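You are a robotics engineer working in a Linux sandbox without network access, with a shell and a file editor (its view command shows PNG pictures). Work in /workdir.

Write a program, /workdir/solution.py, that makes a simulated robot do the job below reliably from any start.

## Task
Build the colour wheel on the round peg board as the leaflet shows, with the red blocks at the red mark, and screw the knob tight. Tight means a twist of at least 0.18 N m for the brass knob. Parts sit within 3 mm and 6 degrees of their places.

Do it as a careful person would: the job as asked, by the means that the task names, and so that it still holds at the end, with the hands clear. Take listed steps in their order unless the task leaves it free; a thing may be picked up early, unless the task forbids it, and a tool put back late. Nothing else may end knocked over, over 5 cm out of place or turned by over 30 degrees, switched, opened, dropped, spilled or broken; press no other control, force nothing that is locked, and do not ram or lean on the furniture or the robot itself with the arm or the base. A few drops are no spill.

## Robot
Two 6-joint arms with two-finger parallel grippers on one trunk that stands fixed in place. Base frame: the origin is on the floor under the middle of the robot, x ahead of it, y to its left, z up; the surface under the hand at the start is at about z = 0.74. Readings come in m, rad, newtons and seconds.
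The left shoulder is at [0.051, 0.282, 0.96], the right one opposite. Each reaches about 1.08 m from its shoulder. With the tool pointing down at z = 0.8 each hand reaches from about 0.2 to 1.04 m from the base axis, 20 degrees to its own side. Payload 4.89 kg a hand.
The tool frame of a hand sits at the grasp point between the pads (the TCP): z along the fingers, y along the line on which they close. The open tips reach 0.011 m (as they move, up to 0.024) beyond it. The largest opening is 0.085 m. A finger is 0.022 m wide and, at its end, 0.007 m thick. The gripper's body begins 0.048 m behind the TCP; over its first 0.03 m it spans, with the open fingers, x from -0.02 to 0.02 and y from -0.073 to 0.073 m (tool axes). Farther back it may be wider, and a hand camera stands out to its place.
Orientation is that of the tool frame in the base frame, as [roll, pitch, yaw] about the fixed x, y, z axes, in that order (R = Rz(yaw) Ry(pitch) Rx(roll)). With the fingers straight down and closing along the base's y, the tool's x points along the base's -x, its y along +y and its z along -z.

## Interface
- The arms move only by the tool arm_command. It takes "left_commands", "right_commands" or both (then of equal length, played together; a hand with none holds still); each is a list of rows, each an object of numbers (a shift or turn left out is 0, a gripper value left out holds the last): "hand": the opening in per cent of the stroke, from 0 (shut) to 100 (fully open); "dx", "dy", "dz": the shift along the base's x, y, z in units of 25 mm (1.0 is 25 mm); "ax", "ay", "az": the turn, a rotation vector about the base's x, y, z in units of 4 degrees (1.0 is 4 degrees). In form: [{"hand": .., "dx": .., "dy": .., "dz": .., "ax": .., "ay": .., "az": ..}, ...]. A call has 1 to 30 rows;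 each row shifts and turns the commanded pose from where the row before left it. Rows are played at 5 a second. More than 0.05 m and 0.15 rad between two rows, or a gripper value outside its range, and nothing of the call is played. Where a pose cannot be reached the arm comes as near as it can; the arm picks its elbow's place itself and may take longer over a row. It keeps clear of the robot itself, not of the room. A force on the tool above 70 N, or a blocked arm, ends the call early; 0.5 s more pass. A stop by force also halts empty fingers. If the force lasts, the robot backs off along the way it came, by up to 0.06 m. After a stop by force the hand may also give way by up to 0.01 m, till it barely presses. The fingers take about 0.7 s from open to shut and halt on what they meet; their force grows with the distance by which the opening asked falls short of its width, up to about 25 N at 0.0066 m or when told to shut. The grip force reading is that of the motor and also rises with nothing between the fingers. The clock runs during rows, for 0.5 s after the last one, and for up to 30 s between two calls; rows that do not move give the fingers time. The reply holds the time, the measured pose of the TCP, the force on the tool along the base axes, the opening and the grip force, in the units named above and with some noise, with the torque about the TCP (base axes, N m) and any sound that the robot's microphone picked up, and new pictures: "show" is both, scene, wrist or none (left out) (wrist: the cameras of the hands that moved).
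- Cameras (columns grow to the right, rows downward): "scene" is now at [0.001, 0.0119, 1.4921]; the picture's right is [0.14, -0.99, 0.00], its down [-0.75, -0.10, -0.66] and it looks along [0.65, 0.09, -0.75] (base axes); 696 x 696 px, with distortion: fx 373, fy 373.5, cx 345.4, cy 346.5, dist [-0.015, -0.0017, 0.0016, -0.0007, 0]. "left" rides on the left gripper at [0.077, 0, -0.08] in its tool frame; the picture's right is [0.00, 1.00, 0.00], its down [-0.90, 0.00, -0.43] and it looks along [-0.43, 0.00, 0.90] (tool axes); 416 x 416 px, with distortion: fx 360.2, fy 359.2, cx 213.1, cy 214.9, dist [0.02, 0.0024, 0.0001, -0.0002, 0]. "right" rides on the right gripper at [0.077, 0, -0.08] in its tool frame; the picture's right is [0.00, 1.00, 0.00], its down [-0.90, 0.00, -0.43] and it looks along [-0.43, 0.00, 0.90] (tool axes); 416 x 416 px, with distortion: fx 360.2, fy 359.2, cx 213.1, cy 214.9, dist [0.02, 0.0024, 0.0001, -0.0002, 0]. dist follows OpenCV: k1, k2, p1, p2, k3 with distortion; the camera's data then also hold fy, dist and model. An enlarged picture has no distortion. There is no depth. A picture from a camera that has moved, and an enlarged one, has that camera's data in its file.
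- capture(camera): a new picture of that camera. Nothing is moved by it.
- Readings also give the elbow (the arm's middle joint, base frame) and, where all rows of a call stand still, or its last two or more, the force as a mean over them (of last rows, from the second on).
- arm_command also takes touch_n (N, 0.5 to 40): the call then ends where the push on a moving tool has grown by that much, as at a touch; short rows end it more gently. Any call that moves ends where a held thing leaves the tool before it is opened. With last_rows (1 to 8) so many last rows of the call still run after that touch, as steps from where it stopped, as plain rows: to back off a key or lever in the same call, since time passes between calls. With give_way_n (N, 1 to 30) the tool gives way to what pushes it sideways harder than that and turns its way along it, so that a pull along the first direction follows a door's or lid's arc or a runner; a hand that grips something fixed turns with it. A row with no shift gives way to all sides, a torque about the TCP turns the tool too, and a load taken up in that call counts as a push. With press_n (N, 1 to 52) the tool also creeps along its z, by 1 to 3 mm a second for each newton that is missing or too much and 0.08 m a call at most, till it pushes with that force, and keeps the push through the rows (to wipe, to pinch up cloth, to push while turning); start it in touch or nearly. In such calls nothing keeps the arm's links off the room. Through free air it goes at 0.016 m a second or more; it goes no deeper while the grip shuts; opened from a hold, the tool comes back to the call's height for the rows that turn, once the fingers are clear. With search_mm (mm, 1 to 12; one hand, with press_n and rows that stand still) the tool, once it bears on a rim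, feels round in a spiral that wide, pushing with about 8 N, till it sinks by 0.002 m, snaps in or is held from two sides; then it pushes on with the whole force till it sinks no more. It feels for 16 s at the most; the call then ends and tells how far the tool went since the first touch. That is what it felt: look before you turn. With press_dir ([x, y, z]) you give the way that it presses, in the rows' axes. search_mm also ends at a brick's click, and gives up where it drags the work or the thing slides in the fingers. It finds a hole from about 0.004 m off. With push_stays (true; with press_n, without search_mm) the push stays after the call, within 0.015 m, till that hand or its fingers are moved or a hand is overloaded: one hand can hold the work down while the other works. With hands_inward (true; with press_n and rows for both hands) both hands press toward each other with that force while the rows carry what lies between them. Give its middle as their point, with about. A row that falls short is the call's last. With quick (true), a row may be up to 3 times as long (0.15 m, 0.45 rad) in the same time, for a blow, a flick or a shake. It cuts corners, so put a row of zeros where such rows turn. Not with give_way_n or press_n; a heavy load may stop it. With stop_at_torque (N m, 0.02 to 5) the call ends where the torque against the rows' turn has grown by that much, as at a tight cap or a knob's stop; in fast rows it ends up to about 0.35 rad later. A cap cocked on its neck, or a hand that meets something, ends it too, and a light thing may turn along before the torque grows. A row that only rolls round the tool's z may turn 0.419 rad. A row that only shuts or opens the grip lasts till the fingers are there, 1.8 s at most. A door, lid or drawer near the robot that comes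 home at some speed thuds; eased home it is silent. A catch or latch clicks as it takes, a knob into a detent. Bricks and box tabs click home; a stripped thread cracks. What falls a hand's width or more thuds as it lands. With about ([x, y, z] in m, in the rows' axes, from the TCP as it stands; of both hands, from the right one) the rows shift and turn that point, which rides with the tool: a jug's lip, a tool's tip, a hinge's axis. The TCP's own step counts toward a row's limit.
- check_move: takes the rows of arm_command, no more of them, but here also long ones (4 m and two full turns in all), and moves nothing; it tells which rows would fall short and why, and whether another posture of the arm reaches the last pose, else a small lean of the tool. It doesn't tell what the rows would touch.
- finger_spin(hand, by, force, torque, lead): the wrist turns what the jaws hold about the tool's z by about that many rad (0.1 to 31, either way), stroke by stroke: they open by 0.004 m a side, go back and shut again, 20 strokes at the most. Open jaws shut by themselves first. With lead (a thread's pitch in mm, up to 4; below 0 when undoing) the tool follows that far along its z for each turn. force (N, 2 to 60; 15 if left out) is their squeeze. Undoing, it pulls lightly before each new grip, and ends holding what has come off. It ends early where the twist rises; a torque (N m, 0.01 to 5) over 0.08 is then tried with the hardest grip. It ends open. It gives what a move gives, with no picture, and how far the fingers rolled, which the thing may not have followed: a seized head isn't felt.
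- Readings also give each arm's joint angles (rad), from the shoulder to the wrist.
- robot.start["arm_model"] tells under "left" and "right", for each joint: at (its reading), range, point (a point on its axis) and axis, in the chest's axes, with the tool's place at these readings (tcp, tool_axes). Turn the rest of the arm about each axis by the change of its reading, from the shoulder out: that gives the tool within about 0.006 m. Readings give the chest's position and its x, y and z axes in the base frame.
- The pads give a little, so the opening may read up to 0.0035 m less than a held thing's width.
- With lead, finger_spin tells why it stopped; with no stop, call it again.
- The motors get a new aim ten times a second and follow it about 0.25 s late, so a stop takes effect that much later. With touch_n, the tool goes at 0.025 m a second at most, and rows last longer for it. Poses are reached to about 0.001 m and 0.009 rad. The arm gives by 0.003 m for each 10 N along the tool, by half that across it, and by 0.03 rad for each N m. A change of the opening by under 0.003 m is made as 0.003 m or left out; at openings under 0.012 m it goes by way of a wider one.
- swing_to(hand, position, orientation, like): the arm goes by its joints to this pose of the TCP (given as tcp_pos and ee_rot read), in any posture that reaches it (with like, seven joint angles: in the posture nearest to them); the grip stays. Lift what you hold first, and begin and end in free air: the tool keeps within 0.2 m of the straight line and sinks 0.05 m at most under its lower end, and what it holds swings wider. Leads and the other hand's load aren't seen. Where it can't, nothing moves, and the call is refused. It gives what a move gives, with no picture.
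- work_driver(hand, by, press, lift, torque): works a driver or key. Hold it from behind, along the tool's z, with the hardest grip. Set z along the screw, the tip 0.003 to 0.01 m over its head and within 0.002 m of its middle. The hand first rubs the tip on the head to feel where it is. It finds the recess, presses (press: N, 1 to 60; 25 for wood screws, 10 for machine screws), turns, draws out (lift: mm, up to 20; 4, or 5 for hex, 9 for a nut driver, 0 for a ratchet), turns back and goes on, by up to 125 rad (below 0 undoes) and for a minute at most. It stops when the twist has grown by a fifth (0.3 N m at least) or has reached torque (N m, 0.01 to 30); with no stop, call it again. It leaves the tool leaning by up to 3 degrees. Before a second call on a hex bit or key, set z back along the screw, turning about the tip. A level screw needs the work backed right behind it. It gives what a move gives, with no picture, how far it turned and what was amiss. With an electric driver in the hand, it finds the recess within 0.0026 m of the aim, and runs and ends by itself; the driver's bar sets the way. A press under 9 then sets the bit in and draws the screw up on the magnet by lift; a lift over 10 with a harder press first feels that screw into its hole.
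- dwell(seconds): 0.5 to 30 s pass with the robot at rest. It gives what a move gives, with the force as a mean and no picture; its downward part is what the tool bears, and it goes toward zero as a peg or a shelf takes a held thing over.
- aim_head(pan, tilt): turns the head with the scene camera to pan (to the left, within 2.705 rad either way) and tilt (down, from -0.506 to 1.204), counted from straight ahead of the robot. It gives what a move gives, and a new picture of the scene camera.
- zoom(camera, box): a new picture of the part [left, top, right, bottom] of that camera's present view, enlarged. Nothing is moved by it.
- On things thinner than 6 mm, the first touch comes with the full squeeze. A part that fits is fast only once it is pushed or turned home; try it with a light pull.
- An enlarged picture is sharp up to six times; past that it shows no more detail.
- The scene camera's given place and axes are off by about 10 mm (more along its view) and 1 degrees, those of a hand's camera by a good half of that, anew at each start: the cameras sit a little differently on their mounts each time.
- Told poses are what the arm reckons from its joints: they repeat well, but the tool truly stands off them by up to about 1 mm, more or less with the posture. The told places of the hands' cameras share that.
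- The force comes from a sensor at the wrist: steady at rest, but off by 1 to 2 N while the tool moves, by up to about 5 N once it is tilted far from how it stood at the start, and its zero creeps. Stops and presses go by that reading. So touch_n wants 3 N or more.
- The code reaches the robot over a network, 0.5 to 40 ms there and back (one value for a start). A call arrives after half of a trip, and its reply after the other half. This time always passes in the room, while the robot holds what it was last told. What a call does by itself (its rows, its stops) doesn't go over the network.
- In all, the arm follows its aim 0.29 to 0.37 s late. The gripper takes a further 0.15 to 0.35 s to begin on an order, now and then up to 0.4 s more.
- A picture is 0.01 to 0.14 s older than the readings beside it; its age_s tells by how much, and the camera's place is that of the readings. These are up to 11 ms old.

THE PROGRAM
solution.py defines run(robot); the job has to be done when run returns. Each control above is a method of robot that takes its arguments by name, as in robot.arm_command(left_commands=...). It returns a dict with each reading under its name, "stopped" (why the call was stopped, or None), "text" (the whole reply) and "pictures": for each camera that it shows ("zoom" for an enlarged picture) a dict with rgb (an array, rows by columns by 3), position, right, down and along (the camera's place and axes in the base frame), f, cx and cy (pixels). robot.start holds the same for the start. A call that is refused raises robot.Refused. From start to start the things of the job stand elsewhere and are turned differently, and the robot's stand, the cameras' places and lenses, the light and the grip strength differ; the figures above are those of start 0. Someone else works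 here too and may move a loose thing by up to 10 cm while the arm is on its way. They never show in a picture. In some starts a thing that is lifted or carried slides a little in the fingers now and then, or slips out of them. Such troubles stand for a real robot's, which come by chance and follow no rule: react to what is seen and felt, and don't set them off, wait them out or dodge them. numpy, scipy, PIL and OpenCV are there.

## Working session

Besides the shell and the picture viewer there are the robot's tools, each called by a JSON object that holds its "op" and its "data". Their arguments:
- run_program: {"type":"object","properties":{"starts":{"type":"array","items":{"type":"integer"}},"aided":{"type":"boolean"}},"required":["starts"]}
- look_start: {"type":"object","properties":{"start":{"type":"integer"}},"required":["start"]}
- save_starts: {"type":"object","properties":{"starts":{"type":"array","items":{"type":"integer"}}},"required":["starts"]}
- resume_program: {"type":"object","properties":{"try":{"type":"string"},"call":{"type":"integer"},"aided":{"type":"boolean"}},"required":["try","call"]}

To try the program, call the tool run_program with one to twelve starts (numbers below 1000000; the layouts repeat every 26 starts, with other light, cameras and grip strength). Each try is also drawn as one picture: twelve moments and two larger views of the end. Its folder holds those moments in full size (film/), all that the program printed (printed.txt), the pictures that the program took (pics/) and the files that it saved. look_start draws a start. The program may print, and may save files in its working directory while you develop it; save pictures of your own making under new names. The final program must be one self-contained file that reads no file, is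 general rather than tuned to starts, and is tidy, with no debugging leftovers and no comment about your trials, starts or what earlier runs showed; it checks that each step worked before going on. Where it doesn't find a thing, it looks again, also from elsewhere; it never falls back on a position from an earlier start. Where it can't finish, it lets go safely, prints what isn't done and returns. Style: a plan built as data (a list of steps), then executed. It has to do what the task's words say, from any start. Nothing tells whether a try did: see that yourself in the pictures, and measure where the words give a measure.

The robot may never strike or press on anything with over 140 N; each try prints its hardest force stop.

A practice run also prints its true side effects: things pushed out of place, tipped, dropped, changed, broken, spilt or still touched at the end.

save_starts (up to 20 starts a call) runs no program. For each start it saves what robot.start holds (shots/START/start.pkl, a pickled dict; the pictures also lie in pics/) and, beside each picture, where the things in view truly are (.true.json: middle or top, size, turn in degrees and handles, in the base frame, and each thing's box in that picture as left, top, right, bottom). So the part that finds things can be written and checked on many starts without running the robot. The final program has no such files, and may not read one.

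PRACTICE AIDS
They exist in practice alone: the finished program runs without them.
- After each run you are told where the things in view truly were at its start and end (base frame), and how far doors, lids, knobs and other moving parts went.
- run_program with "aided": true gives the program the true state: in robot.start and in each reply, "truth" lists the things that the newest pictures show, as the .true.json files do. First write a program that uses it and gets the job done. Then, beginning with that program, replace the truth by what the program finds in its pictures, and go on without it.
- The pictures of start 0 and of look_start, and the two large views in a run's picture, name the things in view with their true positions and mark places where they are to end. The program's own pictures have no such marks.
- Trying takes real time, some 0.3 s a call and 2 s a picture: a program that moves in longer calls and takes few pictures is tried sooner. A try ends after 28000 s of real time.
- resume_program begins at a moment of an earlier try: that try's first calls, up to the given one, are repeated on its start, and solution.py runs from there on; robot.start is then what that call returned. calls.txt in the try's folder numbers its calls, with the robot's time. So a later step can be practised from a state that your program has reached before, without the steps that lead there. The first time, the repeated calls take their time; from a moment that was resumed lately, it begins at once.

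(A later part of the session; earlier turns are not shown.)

{"op": "run_program", "data": {"starts": [0]}}

```text
start 0: the program ran to its end; ended at 881 s after 414 calls; force stops 0; side effects: none; picture: runs/008_start0/film.png
truly, at the start (base frame, m): round peg board middle [0.854, 0.179, 0.79], turned -88.0 degrees; deep red block middle [0.643, 0.291, 0.749], turned 172.0 degrees; deep orange block middle [0.736, 0.362, 0.749], turned 87.0 degrees; deep yellow block middle [0.927, 0.499, 0.749], turned -74.0 degrees; deep green block middle [0.841, 0.369, 0.749], turned -78.0 degrees; deep teal block middle [0.831, 0.511, 0.749], turned -77.0 degrees; deep blue block middle [0.67, 0.537, 0.749], turned -1.0 degrees; deep purple block middle [0.656, 0.41, 0.749], turned 135.0 degrees; deep pink block middle [0.967, 0.405, 0.749], turned -164.0 degrees; pale red block middle [0.98, -0.136, 0.755], turned 89.0 degrees; pale orange block middle [0.987, -0.044, 0.755], turned -126.0 degrees; pale yellow block middle [0.64, -0.121, 0.755], turned 95.0 degrees; pale green block middle [0.836, -0.115, 0.755], turned -109.0 degrees; pale teal block middle [0.878, -0.012, 0.755], turned -68.0 degrees; pale blue block middle [0.653, 0.135, 0.755], turned 87.0 degrees; pale purple block middle [0.705, 0.01, 0.755], turned -79.0 degrees
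truly, at the end (base frame, m): round peg board middle [0.854, 0.179, 0.79], turned -88.0 degrees; deep red block middle [0.772, 0.177, 0.769], turned 92.0 degrees; deep orange block middle [0.797, 0.119, 0.769], turned 137.0 degrees; deep yellow block middle [0.856, 0.097, 0.769], turned -178.0 degrees; deep green block middle [0.913, 0.123, 0.769], turned -133.0 degrees; deep teal block middle [0.936, 0.182, 0.769], turned -88.0 degrees; deep blue block middle [0.91, 0.239, 0.769], turned -43.0 degrees; deep purple block middle [0.852, 0.261, 0.769], turned 2.0 degrees; deep pink block middle [0.794, 0.236, 0.769], turned 46.0 degrees; pale red block middle [0.807, 0.178, 0.775], turned 91.0 degrees; pale orange block middle [0.822, 0.145, 0.775], turned 137.0 degrees; pale yellow block middle [0.855, 0.133, 0.775], turned -178.0 degrees; pale green block middle [0.887, 0.147, 0.775], turned -133.0 degrees; pale teal block middle [0.9, 0.18, 0.775], turned -88.0 degrees; pale blue block middle [0.885, 0.213, 0.775], turned -44.0 degrees; pale purple block middle [0.852, 0.225, 0.775], turned 2.0 degrees
the deep yellow block does not look seated
the deep purple block does not look seated
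the black hub does not look seated
The wheel is built and the knob is tight.
cpu 21 s, robot 881 s, 414 calls
```

```bash
cd /workdir; ls; ls runs; wc -l dev/p*.py; cat dev/mk.sh; cat dev/p1_geometry.py dev/p2_vision.py dev/p3_things.py
```

```text
dev
lay.py
pics
runs
shots
solution.py
start0
001_start0
003_start0
004_start0
005_start0
006_start0
006_start2
006_start5
006_start8
007_start0
008_start0
  163 dev/p1_geometry.py
  170 dev/p2_vision.py
   64 dev/p3_things.py
  127 dev/p4_find.py
  113 dev/p5_world.py
  196 dev/p6_hand.py
  226 dev/p7_plan.py
  325 dev/p8_build.py
 1384 total
#!/bin/sh
cd /workdir/dev
if [ "$1" = final ]; then cat p[0-9]_*.py > ../solution.py; else cat p[0-9]_*.py devlog.py $1 > ../solution.py; fi
python3 -m py_compile ../solution.py && wc -l ../solution.py; rm -rf ../__pycache__
"""Builds the colour wheel on the round peg board and screws the knob tight.

The left hand builds; the right hand fetches what the left one cannot reach.
Every part is found in the hand cameras' pictures by fitting its outline.
Lengths are in metres and angles in radians; a pose is a 4 x 4 matrix.
"""
from dataclasses import dataclass

import cv2
import numpy as np
from numpy.linalg import inv, norm
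from scipy import ndimage
from scipy.spatial import ConvexHull, cKDTree
from scipy.spatial.distance import cdist
from scipy.spatial.transform import Rotation

MM = 0.001
DEG = np.pi / 180
UP = np.array([0.0, 0.0, 1.0])


# ---------------------------------------------------------------- geometry

def turn(vector):
    return cv2.Rodrigues(np.asarray(vector, float))[0]


def rotvec(matrix):
    return Rotation.from_matrix(matrix[:3, :3]).as_rotvec()


def pose(place=(0, 0, 0), axes=None):
    result = np.eye(4)
    result[:3, 3] = place
    if axes is not None:
        result[:3, :3] = axes
    return result


def flat(x, y, z, yaw=0.0):
    return pose((x, y, z), turn(yaw * UP))


def nudge(change):
    """The pose for a shift and a rotation vector."""
    return pose(change[:3], turn(change[3:6]))


def shifted(frame, shift):
    return pose(shift) @ frame


def raised(frame, height):
    return shifted(frame, height * UP)


def backed(tool, distance):
    """The tool pose drawn back along its fingers."""
    return tool @ pose(-distance * UP)


def apply(frame, points):
    return points @ frame[:3, :3].T + frame[:3, 3]


def unit(vectors):
    return vectors / np.maximum(norm(vectors, axis=-1, keepdims=True), 1e-12)


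def heading(angle):
    return np.stack([np.cos(angle), np.sin(angle), np.zeros_like(angle)], -1)


def yaw_of(frame):
    return np.arctan2(frame[1, 0], frame[0, 0])


def tilt_of(frame):
    return np.arccos(np.clip(frame[2, 2], -1, 1))


def wrapped(angle):
    return (angle + np.pi) % (2 * np.pi) - np.pi


def apart(a, b):
    """The level distance between two poses."""
    return norm(a[:2, 3] - b[:2, 3])


class Solid:
    """A convex body. Each row of edges holds a point on an edge, the edge's direction
    and the normals of the two faces that meet there; skin holds points all over it."""

    def __init__(self, corners, pitch=2 * MM):
        self.corners = np.asarray(corners, float)
        hull = ConvexHull(self.corners)
        self.planes = np.unique(hull.equations.round(6) + 0.0, axis=0)
        self.middle = (self.corners.min(0) + self.corners.max(0)) / 2
        self.radius = norm(self.corners - self.middle, axis=1).max()
        normals = hull.equations[:, :3]
        rows = []
        for i, others in enumerate(hull.neighbors):
            for k, j in enumerate(others):
                if i < j and normals[i] @ normals[j] < 0.9999:
                    ends = self.corners[np.delete(hull.simplices[i], k)]
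                    rows.append(edge_rows(*ends, normals[i], normals[j], pitch))
        self.edges = np.concatenate(rows)
        spans = (np.linspace(a, b, 2 + int((b - a) / (4 * pitch)))
                 for a, b in zip(self.corners.min(0), self.corners.max(0)))
        grid = np.stack(np.meshgrid(*spans), -1).reshape(-1, 3)
        self.skin = np.vstack([self.edges[::2, 0], grid[abs(self.distance(grid)) < 0.1 * MM]])

    def distance(self, points):
        """How far the points lie outside; never more than they truly do."""
        return (points @ self.planes[:, :3].T + self.planes[:, 3]).max(-1)

    def hides(self, eye, points, margin=0.0):
        """Which lines of sight from the eye to the points pass through the body."""
        start = self.planes[:, :3] @ eye + self.planes[:, 3] - margin
        rate = (points - eye) @ self.planes[:, :3].T
        share = -start / np.where(abs(rate) < 1e-9, 1e-9, rate)
        enter = np.where(rate <= -1e-9, share, 0).max(1)
        leave = np.where(rate > -1e-9, share, 1).min(1)
        return np.maximum(enter, 0) < np.minimum(leave, 1)


def edge_rows(a, b, normal, other_normal, pitch):
    count = max(1, round(norm(b - a) / pitch))
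    points = a + np.outer((np.arange(count) + 0.5) / count, b - a)
    return np.array([[p, unit(b - a), normal, other_normal] for p in points])


def moved_edges(frame, edges):
    return edges @ frame[:3, :3].T + np.outer((1, 0, 0, 0), frame[:3, 3])


def painted(corners, pitch=2 * MM):
    """The edge rows of a figure on a level face; its two normals are the same."""
    pairs = zip(corners, np.roll(corners, -1, 0))
    return np.concatenate([edge_rows(a, b, UP, UP, pitch) for a, b in pairs])


def ring(radius, z, sides=32):
    return radius * heading(np.arange(sides) * 2 * np.pi / sides) + z * UP


def lathe(profile, sides=32, pitch=2 * MM):
    """A round body from (radius, height) pairs in mm."""
    return Solid(np.vstack([ring(r * MM, z * MM, sides) for r, z in profile]), pitch)


def cuboid(low, high):
    """The corners of a box that is given in mm."""
    return np.array([(x, y, z) for x in (low[0], high[0]) for y in (low[1], high[1])
                     for z in (low[2], high[2])]) * MM


def wedge(depth, length, height):
    """An eighth of a ring, in mm. Its x points to the long side, away from the post."""
    short = length - 2 * depth * np.tan(np.pi / 8)
    return Solid(np.array([(x, side * y, z) for x, y in ((depth / 2, length / 2), (-depth / 2, short / 2))
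                           for side in (-1, 1) for z in (0, height)]) * MM)


# ---------------------------------------------------------------- pictures

class View:
    """A picture, the place of its camera and the robot's own bodies in front of it."""

    def __init__(self, picture, mount, screens=(), white=0j):
        self.rgb = picture["rgb"].astype(np.float32)
        u, _, v = np.linalg.svd(np.array([picture[k] for k in ("right", "down", "along")]).T)
        self.told = pose(picture["position"], u @ v)
        self.frame = self.told @ mount
        self.focal = np.array([picture["f"], picture.get("fy", picture["f"])])
        self.centre = np.array([picture["cx"], picture["cy"]])
        self.bend = np.asarray(picture.get("dist", np.zeros(5)), float)
        self.screens = list(screens)
        self.white = white
        logs = np.log(self.rgb + 30)
        self.contrast = 100 * (logs - 0.6 * logs.mean(2, keepdims=True))
        self.logs = np.log(cv2.GaussianBlur(self.rgb, (0, 0), 1.0) + 6)
        slopes = np.diff(cv2.GaussianBlur(self.contrast, (0, 0), 1.0), axis=0)
        self.grain = max(1.0, 3 * np.median(norm(slopes, axis=-1)))

    @property
    def eye(self):
        return self.frame[:3, 3]

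    def tint(self, logs):
        """Colours as complex numbers: the angle is the hue, the size its strength."""
        return logs @ np.exp(2j * np.pi / 3 * np.arange(3)) - self.white

    def colours(self, points):
        """The brightness and the tint with which these points show."""
        logs = sample(self.logs, self.project(points))
        return logs.mean(-1), self.tint(logs)

    def point_at(self, pixel, height):
        """The point at this height that shows at the pixel."""
        sight = np.array([0.0, 0.0, 1.0])
        for _ in range(3):
            sight[:2] += (pixel - self.pixels(sight)) / self.focal
        sight = self.frame[:3, :3] @ sight
        return self.eye + sight * (height - self.eye[2]) / min(sight[2], -0.05)

    def outline(self, solid, frame):
        return cv2.convexHull(self.project(apply(frame, solid.corners)).astype(np.float32))[:, 0]

    def pixels(self, points):
        """Where points that are given in the camera's frame show in the picture."""
        depth = np.maximum(points[..., 2], 0.01)
        x, y = np.clip(points[..., 0] / depth, -2, 2), np.clip(points[..., 1] / depth, -2, 2)
        k1, k2, p1, p2 = self.bend[:4]
        r = x * x + y * y
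        gain = 1 + r * (k1 + r * k2)
        return np.stack([x * gain + 2 * p1 * x * y + p2 * (r + 2 * x * x),
                         y * gain + 2 * p2 * x * y + p1 * (r + 2 * y * y)], -1) * self.focal + self.centre

    def project(self, points):
        return self.pixels(apply(inv(self.frame), points))

    def inside(self, pixels, border=0):
        return ((pixels >= border) & (pixels <= len(self.rgb) - 1 - border)).all(-1)

    def sees(self, points, bodies=(), border=3):
        """Which points lie in the picture and behind neither the hand nor the bodies."""
        seen = self.inside(self.project(points), border)
        for group, margin in ((self.screens, 2.5 * MM), (bodies, -0.4 * MM)):
            for solid, frame in group:
                back = inv(frame)
                seen[seen] = ~solid.hides(apply(back, self.eye), apply(back, points[seen]), margin)
        return seen


def sample(image, pixels):
    """The image's values between its pixels."""
    rows = pixels.reshape(len(pixels), -1, 2).astype(np.float32)
    values = cv2.remap(image, rows[..., 0], rows[..., 1], cv2.INTER_LINEAR, borderMode=cv2.BORDER_REPLICATE)
    return values.reshape(*pixels.shape[:-1], -1)


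def visible_edges(view, edges, frame, bodies=()):
    """The edge points that should show, their pixels and the edges' normals in the picture."""
    sight = unit(apply(inv(frame), view.eye) - edges[:, 0])
    one, other = (edges[:, 2] * sight).sum(1), (edges[:, 3] * sight).sum(1)
    bend = (edges[:, 2] * edges[:, 3]).sum(1)
    crease = (np.minimum(one, other) > 0.12) & ((bend < 0.8) | (bend > 0.9999))
    edges = edges[((one > 0) != (other > 0)) | crease]
    edges = edges[view.sees(apply(frame, edges[:, 0]), bodies, border=6)]
    pixels = view.project(apply(frame, edges[:, 0]))
    along = unit(view.project(apply(frame, edges[:, 0] + 0.1 * MM * edges[:, 1])) - pixels)
    return edges[:, 0], pixels, along[:, ::-1] * (1, -1)


def nearest_steps(view, pixels, normals, reach):
    """How far along each normal the clearest step in colour lies, and how clear it is."""
    if not len(pixels):
        return np.zeros(0), np.zeros(0)
    offsets = np.arange(-np.ceil(reach) - 1.5, np.ceil(reach) + 1.6, 0.5)
    along = normals[:, ::-1] * (-1, 1)
    grid = (pixels[:, None, None] + offsets[:, None, None] * normals[:, None, None]
            + np.arange(-2, 3)[:, None] * along[:, None, None])
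    profile = sample(view.contrast, grid).mean(2)
    slope = norm(profile[:, 4:] + profile[:, 3:-1] - profile[:, 1:-3] - profile[:, :-4], axis=-1) / 3
    before, here, after, offsets = slope[:, :-2], slope[:, 1:-1], slope[:, 2:], offsets[3:-3]
    peaks = here * (here >= before) * (here > after)
    best = np.argmax(np.sqrt(peaks) / (1 + 0.5 * (offsets / reach) ** 2), 1)
    a, b, c, strength = (values[np.arange(len(best)), best] for values in (before, here, after, peaks))
    return offsets[best] + np.clip(0.25 * (a - c) / np.minimum(a - 2 * b + c, -1e-6), -0.25, 0.25), strength


@dataclass
class Fit:
    values: np.ndarray
    support: float
    count: int
    frame: np.ndarray = None


def fit_edges(scenes, place, spreads, reaches):
    """Adjusts some values until the models' edges lie on those of the pictures.

    A scene is (view, edges, bodies in the way). place(values) gives a camera
    pose and a model pose for each scene. spreads tells how far each value is
    expected to lie from zero, and reaches how far, in pixels, each round looks.
    """
    spreads = np.asarray(spreads, float)
    values = np.zeros(len(spreads))
    for reach in reaches:
        found = []
        for (view, edges, bodies), (camera, frame) in zip(scenes, place(values)):
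            view.frame = camera
            points, pixels, normals = visible_edges(view, edges, frame, bodies)
            offsets, strength = nearest_steps(view, pixels, normals, reach)
            found.append((view, points, pixels + offsets[:, None] * normals, normals, strength / view.grain))
        trust = np.clip(np.concatenate([item[-1] for item in found]) - 0.7, 0, 3) / 3

        def misses(trial):
            return np.concatenate([((view.pixels(apply(inv(camera) @ frame, points)) - pixels) * normals).sum(1)
                                   for (view, points, pixels, normals, _), (camera, frame)
                                   in zip(found, place(trial))])

        miss = misses(values)
        slopes = np.stack([misses(values + step) - miss for step in np.diag(spreads) * 0.01], 1) * 100
        scale, change = max(0.45, reach / 4), np.zeros(len(values))
        for width in (3, 2, 1, 1, 1):
            weights = trust / (1 + ((miss + slopes @ change) / (width * scale)) ** 2) ** 2 / (3 * scale) ** 2
            change = -np.linalg.solve((slopes.T * weights) @ slopes + np.eye(len(values)),
                                      (slopes.T * weights) @ miss + values / spreads)
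        values = values + change * spreads
    for (view, _, _), (camera, _) in zip(scenes, place(values)):
        view.frame = camera
    agree = (abs(miss + slopes @ change) < 1.0) & (trust > 0.1)
    return Fit(values, agree.sum() / max(len(agree), 1), int(agree.sum()))


def fit_pose(view, edges, guess, spreads, reaches, bodies=(), pivot=None):
    """Fits one model's pose. The spreads are for shifts and turns in the pivot's frame, or its own."""
    free = np.flatnonzero(spreads)
    camera = view.frame
    pivot = guess if pivot is None else pivot

    def moved(values):
        change = np.zeros(6)
        change[free] = values
        return pivot @ nudge(change) @ inv(pivot) @ guess

    fit = fit_edges([(view, edges, bodies)], lambda values: [(camera, moved(values))],
                    np.asarray(spreads)[free], reaches)
    fit.frame = moved(fit.values)
    return fit


# ---------------------------------------------------------------- the kit

TABLE_GUESS = 0.74
BOARD_RADIUS = 120 * MM
BOARD_HEIGHT = 20 * MM
POST_HEIGHT = 80 * MM

# The board's frame lies on its top at the post, with x toward the red mark.
BOARD = lathe([(120, -20), (120, -2), (118, 0)], sides=36, pitch=3 * MM)
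POST = lathe([(4, 0), (4, 78), (2.8, 80)], sides=12)
PEG = Solid(np.vstack([cuboid((-9, -5, 0), (9, 5, 6.5)), cuboid((-7.5, -3.5, 7), (7.5, 3.5, 8))]))
MARK = np.array([(101, 0, 0), (114, -26, 0), (117, 0, 0), (114, 26, 0)]) * MM
RIM_AND_MARK = np.concatenate([BOARD.edges[np.isclose(BOARD.edges[:, 0, 2], -2 * MM)], painted(MARK, MM)])
PEG_TOP = PEG.edges[PEG.edges[:, 0, 2] > 6.4 * MM]
WOOD_HUE = 42 * DEG


@dataclass(eq=False)
class Kind:
    """A shape of part; its frame lies in the middle of its underside."""
    solid: Solid
    floor: float            # how near to its underside the fingertips may come
    strengths: tuple        # the range of its colour's strength
    shades: tuple = None    # for a bored part, the range of its brightness against the table's
    is_round: bool = True

    def __post_init__(self):
        self.width, _, self.height = np.ptp(self.solid.corners, axis=0)
        self.top_edges = self.solid.edges[np.isclose(self.solid.edges[:, 0, 2], self.height)]


DEEP = Kind(wedge(36, 80.8, 18), 9.5 * MM, strengths=(0.5, 9), is_round=False)
PALE = Kind(wedge(32, 50, 31), 21.5 * MM, strengths=(0.17, 0.72), is_round=False)
HUB = Kind(lathe([(28, 0), (28, 44)]), 34 * MM, strengths=(0, 0.25), shades=(0, 0.7))
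GREY = Kind(lathe([(24, 0), (24, 11)]), 2.5 * MM, strengths=(0, 0.25), shades=(0.65, 1.25))
WHITE = Kind(lathe([(19, 0), (19, 11)]), 2.5 * MM, strengths=(0, 0.25), shades=(1.15, 9))
KNOB = Kind(lathe([(13, 0), (13, 14), (11, 17), (5, 19)]), 4 * MM, strengths=(0.75, 9))

# The leaflet's colours, anticlockwise from the red mark, with their hues in degrees.
WHEEL = {"red": 4, "orange": 35, "yellow": 55, "green": 108, "teal": 181, "blue": 218, "purple": 270, "pink": 321}
RINGS = {"deep": (DEEP, 82 * MM), "pale": (PALE, 46 * MM)}
STACK = {"black hub": (HUB, 0), "grey disc": (GREY, 0), "white disc": (WHITE, 0), "brass knob": (KNOB, 49)}


@dataclass(eq=False)
class Part:
    name: str
    kind: Kind
    hue: float
    seat: np.ndarray            # its place in the board's frame
    frame: np.ndarray = None    # where it lies loose, if that is known
    seated: bool = False


def kit():
    parts = [Part(f"{shade} {colour} block", kind, hue * DEG, flat(0, 0, 0, k * np.pi / 4) @ pose((radius, 0, 0)))
             for shade, (kind, radius) in RINGS.items() for k, (colour, hue) in enumerate(WHEEL.items())]
    level = 0.0
    for name, (kind, hue) in STACK.items():
        parts.append(Part(name, kind, hue * DEG, pose(level * UP)))
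        level += kind.height
    return parts
```

```bash
cd /workdir; cat dev/p4_find.py dev/p5_world.py
```

```text
# ---------------------------------------------------------------- finding things in a picture

def level_grid(low, high, z, pitch):
    x, y = np.meshgrid(np.arange(low[0], high[0], pitch), np.arange(low[1], high[1], pitch), indexing="ij")
    return np.stack([x, y, np.full_like(x, z)], -1)


def of_hue(tints, hue, strengths, width=20 * DEG):
    """Which tints are of this hue and strength."""
    near = abs(np.angle(tints * np.exp(-1j * hue))) < width
    return near & (abs(tints) > strengths[0]) & (abs(tints) < strengths[1])


def white_of(view, points):
    """The camera's colour cast, from points most of which lie on the grey table."""
    tints = view.colours(points[view.sees(points)])[1] + view.white
    tints = tints[abs(tints) <= np.percentile(abs(tints), 70)]
    return np.median(tints.real) + 1j * np.median(tints.imag)


def find_board(view, z, seated=()):
    """The board's rough pose, from its round wooden rim, the red mark and the blocks on it."""
    pitch = 3 * MM
    grid = level_grid((0.4, -0.8), (1.3, 0.8), z, pitch)
    wood = of_hue(view.colours(grid)[1], WOOD_HUE, (0.3, 0.95), 15 * DEG) - 0.3
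    wood = wood * view.sees(grid.reshape(-1, 3)).reshape(wood.shape)
    out = norm(np.mgrid[-50:51, -50:51], axis=0) * pitch - BOARD_RADIUS
    inner, outer = (out < 0) & (out > -15 * MM), (out > 0) & (out < 24 * MM)
    score = cv2.filter2D(wood, -1, inner / inner.sum() - outer / outer.sum(), borderType=cv2.BORDER_CONSTANT)
    if score.max() < 0.45:
        return None
    middle = grid[np.unravel_index(score.argmax(), score.shape)]
    probes = [((x * MM, y * MM, 0), WHEEL["red"] * DEG) for x in (102, 107, 112, 117) for y in (-10, 0, 10)]
    probes += [(part.seat[:3, 3] + part.kind.height * UP, part.hue) for part in seated if not part.kind.is_round] * 3
    spots, hues = (np.array(column) for column in zip(*probes))
    yaws = np.arange(180) * 2 * DEG
    tints = view.colours(np.array([apply(flat(*middle, yaw), spots) for yaw in yaws]))[1]
    votes = ndimage.uniform_filter1d(of_hue(tints, hues, (0.2, 9)).sum(1) * 1.0, 7, mode="wrap")
    return flat(*middle, np.angle(np.exp(1j * yaws[votes >= 0.85 * votes.max()]).sum()))


def looks_like(view, part, frame, bodies=()):
    """Whether the top of a part at this pose shows that part's colour."""
    kind = part.kind
    top = apply(frame, ring(0.33 * kind.width, kind.height, 16))
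    top = top[view.sees(top, bodies)]
    if len(top) < 4:
        return False
    light, tints = view.colours(top)
    if kind.shades is None:
        return of_hue(tints, part.hue, kind.strengths, 14 * DEG).mean() > 0.55
    around = apply(frame, ring(kind.width / 2 + 22 * MM, 0))
    shade = np.exp(np.median(light) - np.median(view.colours(around)[0]))
    return np.median(abs(tints)) < kind.strengths[1] and kind.shades[0] < shade < kind.shades[1]


def confirm(view, part, guess, bodies=(), reaches=(7, 4, 2, 1.5)):
    """The fit of a part that lies near the guess, or None if the picture does not bear it out."""
    kind = part.kind
    spreads = (8 * MM, 8 * MM, 0, 0, 0, 0 if kind.is_round else 10 * DEG)
    fit = fit_pose(view, kind.solid.edges, guess, spreads, reaches, bodies)
    sure = fit.support > (0.45 if kind.is_round else 0.7) and fit.count >= 20
    return fit if sure and looks_like(view, part, fit.frame, bodies) else None


def bores(view):
    """The pixels of small dark spots."""
    light = view.logs.mean(2)
    depth = cv2.GaussianBlur(cv2.morphologyEx(light, cv2.MORPH_BLACKHAT, np.ones((25, 25))), (0, 0), 2.5)
    spots, count = ndimage.label(depth > 0.35)
    labels = np.arange(1, count + 1)
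    middles = ndimage.center_of_mass(depth, spots, labels)
    sizes = [[side.stop - side.start for side in box] for box in ndimage.find_objects(spots)]
    return [np.array(middle[::-1]) for middle, size in zip(middles, sizes) if 4 < max(size) < min(2 * min(size), 32)]


def patches(view, part):
    """The outlines of the well filled patches of about this part's colour."""
    mask = of_hue(view.tint(view.logs), part.hue, (0.8 * part.kind.strengths[0], 9), 16 * DEG).astype(np.uint8)
    mask = cv2.morphologyEx(mask, cv2.MORPH_OPEN, np.ones((3, 3)))
    for contour in cv2.findContours(mask, cv2.RETR_EXTERNAL, cv2.CHAIN_APPROX_SIMPLE)[0]:
        hull = cv2.convexHull(contour).astype(np.float32)
        if cv2.contourArea(contour) > max(100, 0.75 * cv2.contourArea(hull)):
            yield hull[:, 0]


def middle_of(outline):
    moments = cv2.moments(outline)
    return np.array([moments["m10"], moments["m01"]]) / moments["m00"]


def overlap(a, b):
    common = cv2.intersectConvexConvex(a, b)[0]
    return common / (cv2.contourArea(a) + cv2.contourArea(b) - common)


def match_outline(view, patch, solid, rest):
    """How well a body that rests so can cover the patch, and the pose in which it does."""
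    middle = middle_of(patch)
    spot = view.point_at(middle, apply(rest, solid.middle)[2])
    trials = []
    for yaw in np.arange(36) * 10 * DEG:
        frame = flat(spot[0], spot[1], 0, yaw) @ rest
        outline = view.outline(solid, frame)
        slip = (middle - middle_of(outline)).astype(np.float32)
        trials.append((overlap(outline + slip, patch), yaw, slip, frame))
    share, _, slip, frame = max(trials, key=lambda trial: trial[:2])
    return share, shifted(frame, view.point_at(middle + slip, spot[2]) - spot)


def in_sight(view, part, frame, bodies=()):
    """The share of a part that the picture can show."""
    return view.sees(apply(frame, part.kind.solid.corners), bodies).mean()


def find_part(view, part, level):
    """The fits of all things on the table that look like this part."""
    kind = part.kind
    if kind.shades is None:
        matches = [match_outline(view, patch, kind.solid, pose(level * UP)) for patch in patches(view, part)]
        guesses = [frame for share, frame in matches if share > 0.62]
    else:
        guesses = [flat(*view.point_at(pixel, level + kind.height)[:2], level) for pixel in bores(view)]
        guesses = [guess for guess in guesses if looks_like(view, part, guess)]
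    return [fit for fit in (confirm(view, part, guess) for guess in guesses if in_sight(view, part, guess) > 0.7) if fit]


# ---------------------------------------------------------------- what is known of the table

BOARD_PLAY = (2 * MM, 2 * MM, 0.7 * MM, 0, 0, DEG)
SEAT_PLAY = (0.5 * MM, 0.5 * MM, 4 * MM, 4 * DEG, 4 * DEG, 2 * DEG)
LOW_CLUTTER = 0.09
TALL_CLUTTER = 0.3


class World:
    """The board, the parts, the bare table and the things on it that are no part of the job."""

    def __init__(self):
        self.level = TABLE_GUESS
        self.board = None
        self.parts = kit()
        self.clutter = np.zeros((0, 3))
        self.top = np.zeros((0, 3))
        self.bare = np.zeros((0, 3))

    def named(self, name):
        return next(part for part in self.parts if part.name == name)

    def seated(self):
        return [part for part in self.parts if part.seated]

    def loose(self):
        return [part for part in self.parts if not part.seated and part.frame is not None]

    def lost(self, but=None):
        return [part for part in self.parts if not part.seated and part.frame is None and part is not but]

    def free_pegs(self):
        return [part.seat for part in self.parts if not part.seated and not part.kind.is_round]

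    def bodies(self, but=None):
        """The post and the parts, as pairs of solid and pose."""
        placed = [(part, self.board @ part.seat) for part in self.seated()] + [(p, p.frame) for p in self.loose()]
        return [(POST, self.board)] + [(part.kind.solid, frame) for part, frame in placed if part is not but]

    def cloud(self, but=None):
        """Points on everything that a hand must keep clear of."""
        bodies = self.bodies(but) + [(BOARD, self.board)] + [(PEG, self.board @ seat) for seat in self.free_pegs()]
        return np.vstack([self.clutter] + [apply(frame, solid.skin) for solid, frame in bodies])

    def board_edges(self, but=None):
        pegs = [moved_edges(seat, PEG_TOP) for seat in self.free_pegs() if but is None or seat is not but.seat]
        tops = [moved_edges(part.seat, part.kind.top_edges[::2]) for part in self.seated() if part is not but]
        return np.concatenate([RIM_AND_MARK, *pegs, *tops])

    def track_board(self, view, but=None, reaches=(6, 3, 2, 1.5)):
        """Corrects the board's pose from a picture, and tells whether the picture bears it out."""
        guess = pose((*self.board[:2, 3], self.level + BOARD_HEIGHT), self.board[:3, :3])
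        fit = fit_pose(view, self.board_edges(but), guess, BOARD_PLAY, reaches, self.bodies())
        found = fit.support > 0.5 and fit.count >= 60
        if found:
            self.board = fit.frame
        return found

    def seat_error(self, view, part):
        """How far a picture shows the part to be from its seat, or None if it does not show it there."""
        seat, bodies = self.board @ part.seat, self.bodies(part)
        fit = fit_pose(view, part.kind.solid.edges, seat, SEAT_PLAY, (9, 5, 3, 2, 1.5), bodies)
        if fit.support < 0.45 or fit.count < 20:
            return None
        corners = part.kind.solid.corners
        return abs(apply(fit.frame, corners) - apply(seat, corners))[:, 2].max()

    def has_room(self, part, frame):
        """Whether a part could be lying there: on the table, and not inside another thing."""
        middle = apply(frame, part.kind.solid.middle)
        on_table = norm(self.top[:, :2] - middle[:2], axis=1).min() < 0.02
        inside = any(solid.distance(apply(inv(other), middle)) < 5 * MM for solid, other in self.bodies(part))
        return on_table and not inside and apart(frame, self.board) > BOARD_RADIUS

    def observe(self, view, held=None):
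        """Corrects the loose parts that a picture shows, and looks in it for the lost ones."""
        for part in self.loose():
            bodies = self.bodies(part)
            if in_sight(view, part, part.frame, bodies) > 0.7:
                fit = confirm(view, part, part.frame, bodies)
                if fit or not looks_like(view, part, part.frame, bodies):
                    part.frame = fit and fit.frame
        for part in self.lost(held):
            fits = [fit for fit in find_part(view, part, self.level) if self.has_room(part, fit.frame)]
            if fits:
                part.frame = max(fits, key=lambda fit: fit.support).frame

    def chart(self, view):
        """Finds the bare table in a picture from the head, and how high the rest may stand."""
        free = self.bare_pixels(view)
        grid = level_grid((0.3, -0.9), (1.35, 0.9), self.level, 0.015).reshape(-1, 3)
        table = cv2.erode(cv2.fillConvexPoly(0 * free, cv2.convexHull(cv2.findNonZero(free)), 1), np.ones((9, 9)))
        grid = grid[(sample(table, view.project(grid))[:, 0] > 0) & view.sees(grid)]
        heights = np.arange(0, TALL_CLUTTER, 0.015)
        columns = grid[:, None] + heights[:, None] * UP
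        low, tall = (np.cumsum(sample(mask, view.project(columns))[..., 0], axis=1) == 0
                     for mask in (free, cv2.morphologyEx(free, cv2.MORPH_CLOSE, np.ones((71, 71)))))
        self.top, self.bare = grid, grid[~low[:, 0]]
        self.clutter = columns[tall[:, -1:] | (low & (heights <= LOW_CLUTTER))]

    def bare_pixels(self, view):
        """The pixels that show the grey table or the kit, as far as they join up with the board."""
        light = cv2.GaussianBlur(view.logs.mean(2), (0, 0), 1.0)
        free = ((abs(view.tint(view.logs)) < 0.14) & (norm(np.gradient(light), axis=0) < 0.022)).astype(np.uint8)
        known = np.zeros_like(free)
        for solid, frame in self.bodies() + [(BOARD, self.board)]:
            cv2.fillConvexPoly(known, view.outline(solid, frame).round().astype(np.int32), 1)
        regions = ndimage.label(cv2.morphologyEx(free, cv2.MORPH_OPEN, np.ones((3, 3)))
                                | cv2.dilate(known, np.ones((11, 11))))[0]
        column, row = view.project(self.board[:3, 3]).round().astype(int)
        return cv2.morphologyEx((regions == regions[row, column]).astype(np.uint8), cv2.MORPH_CLOSE, np.ones((9, 9)))
```

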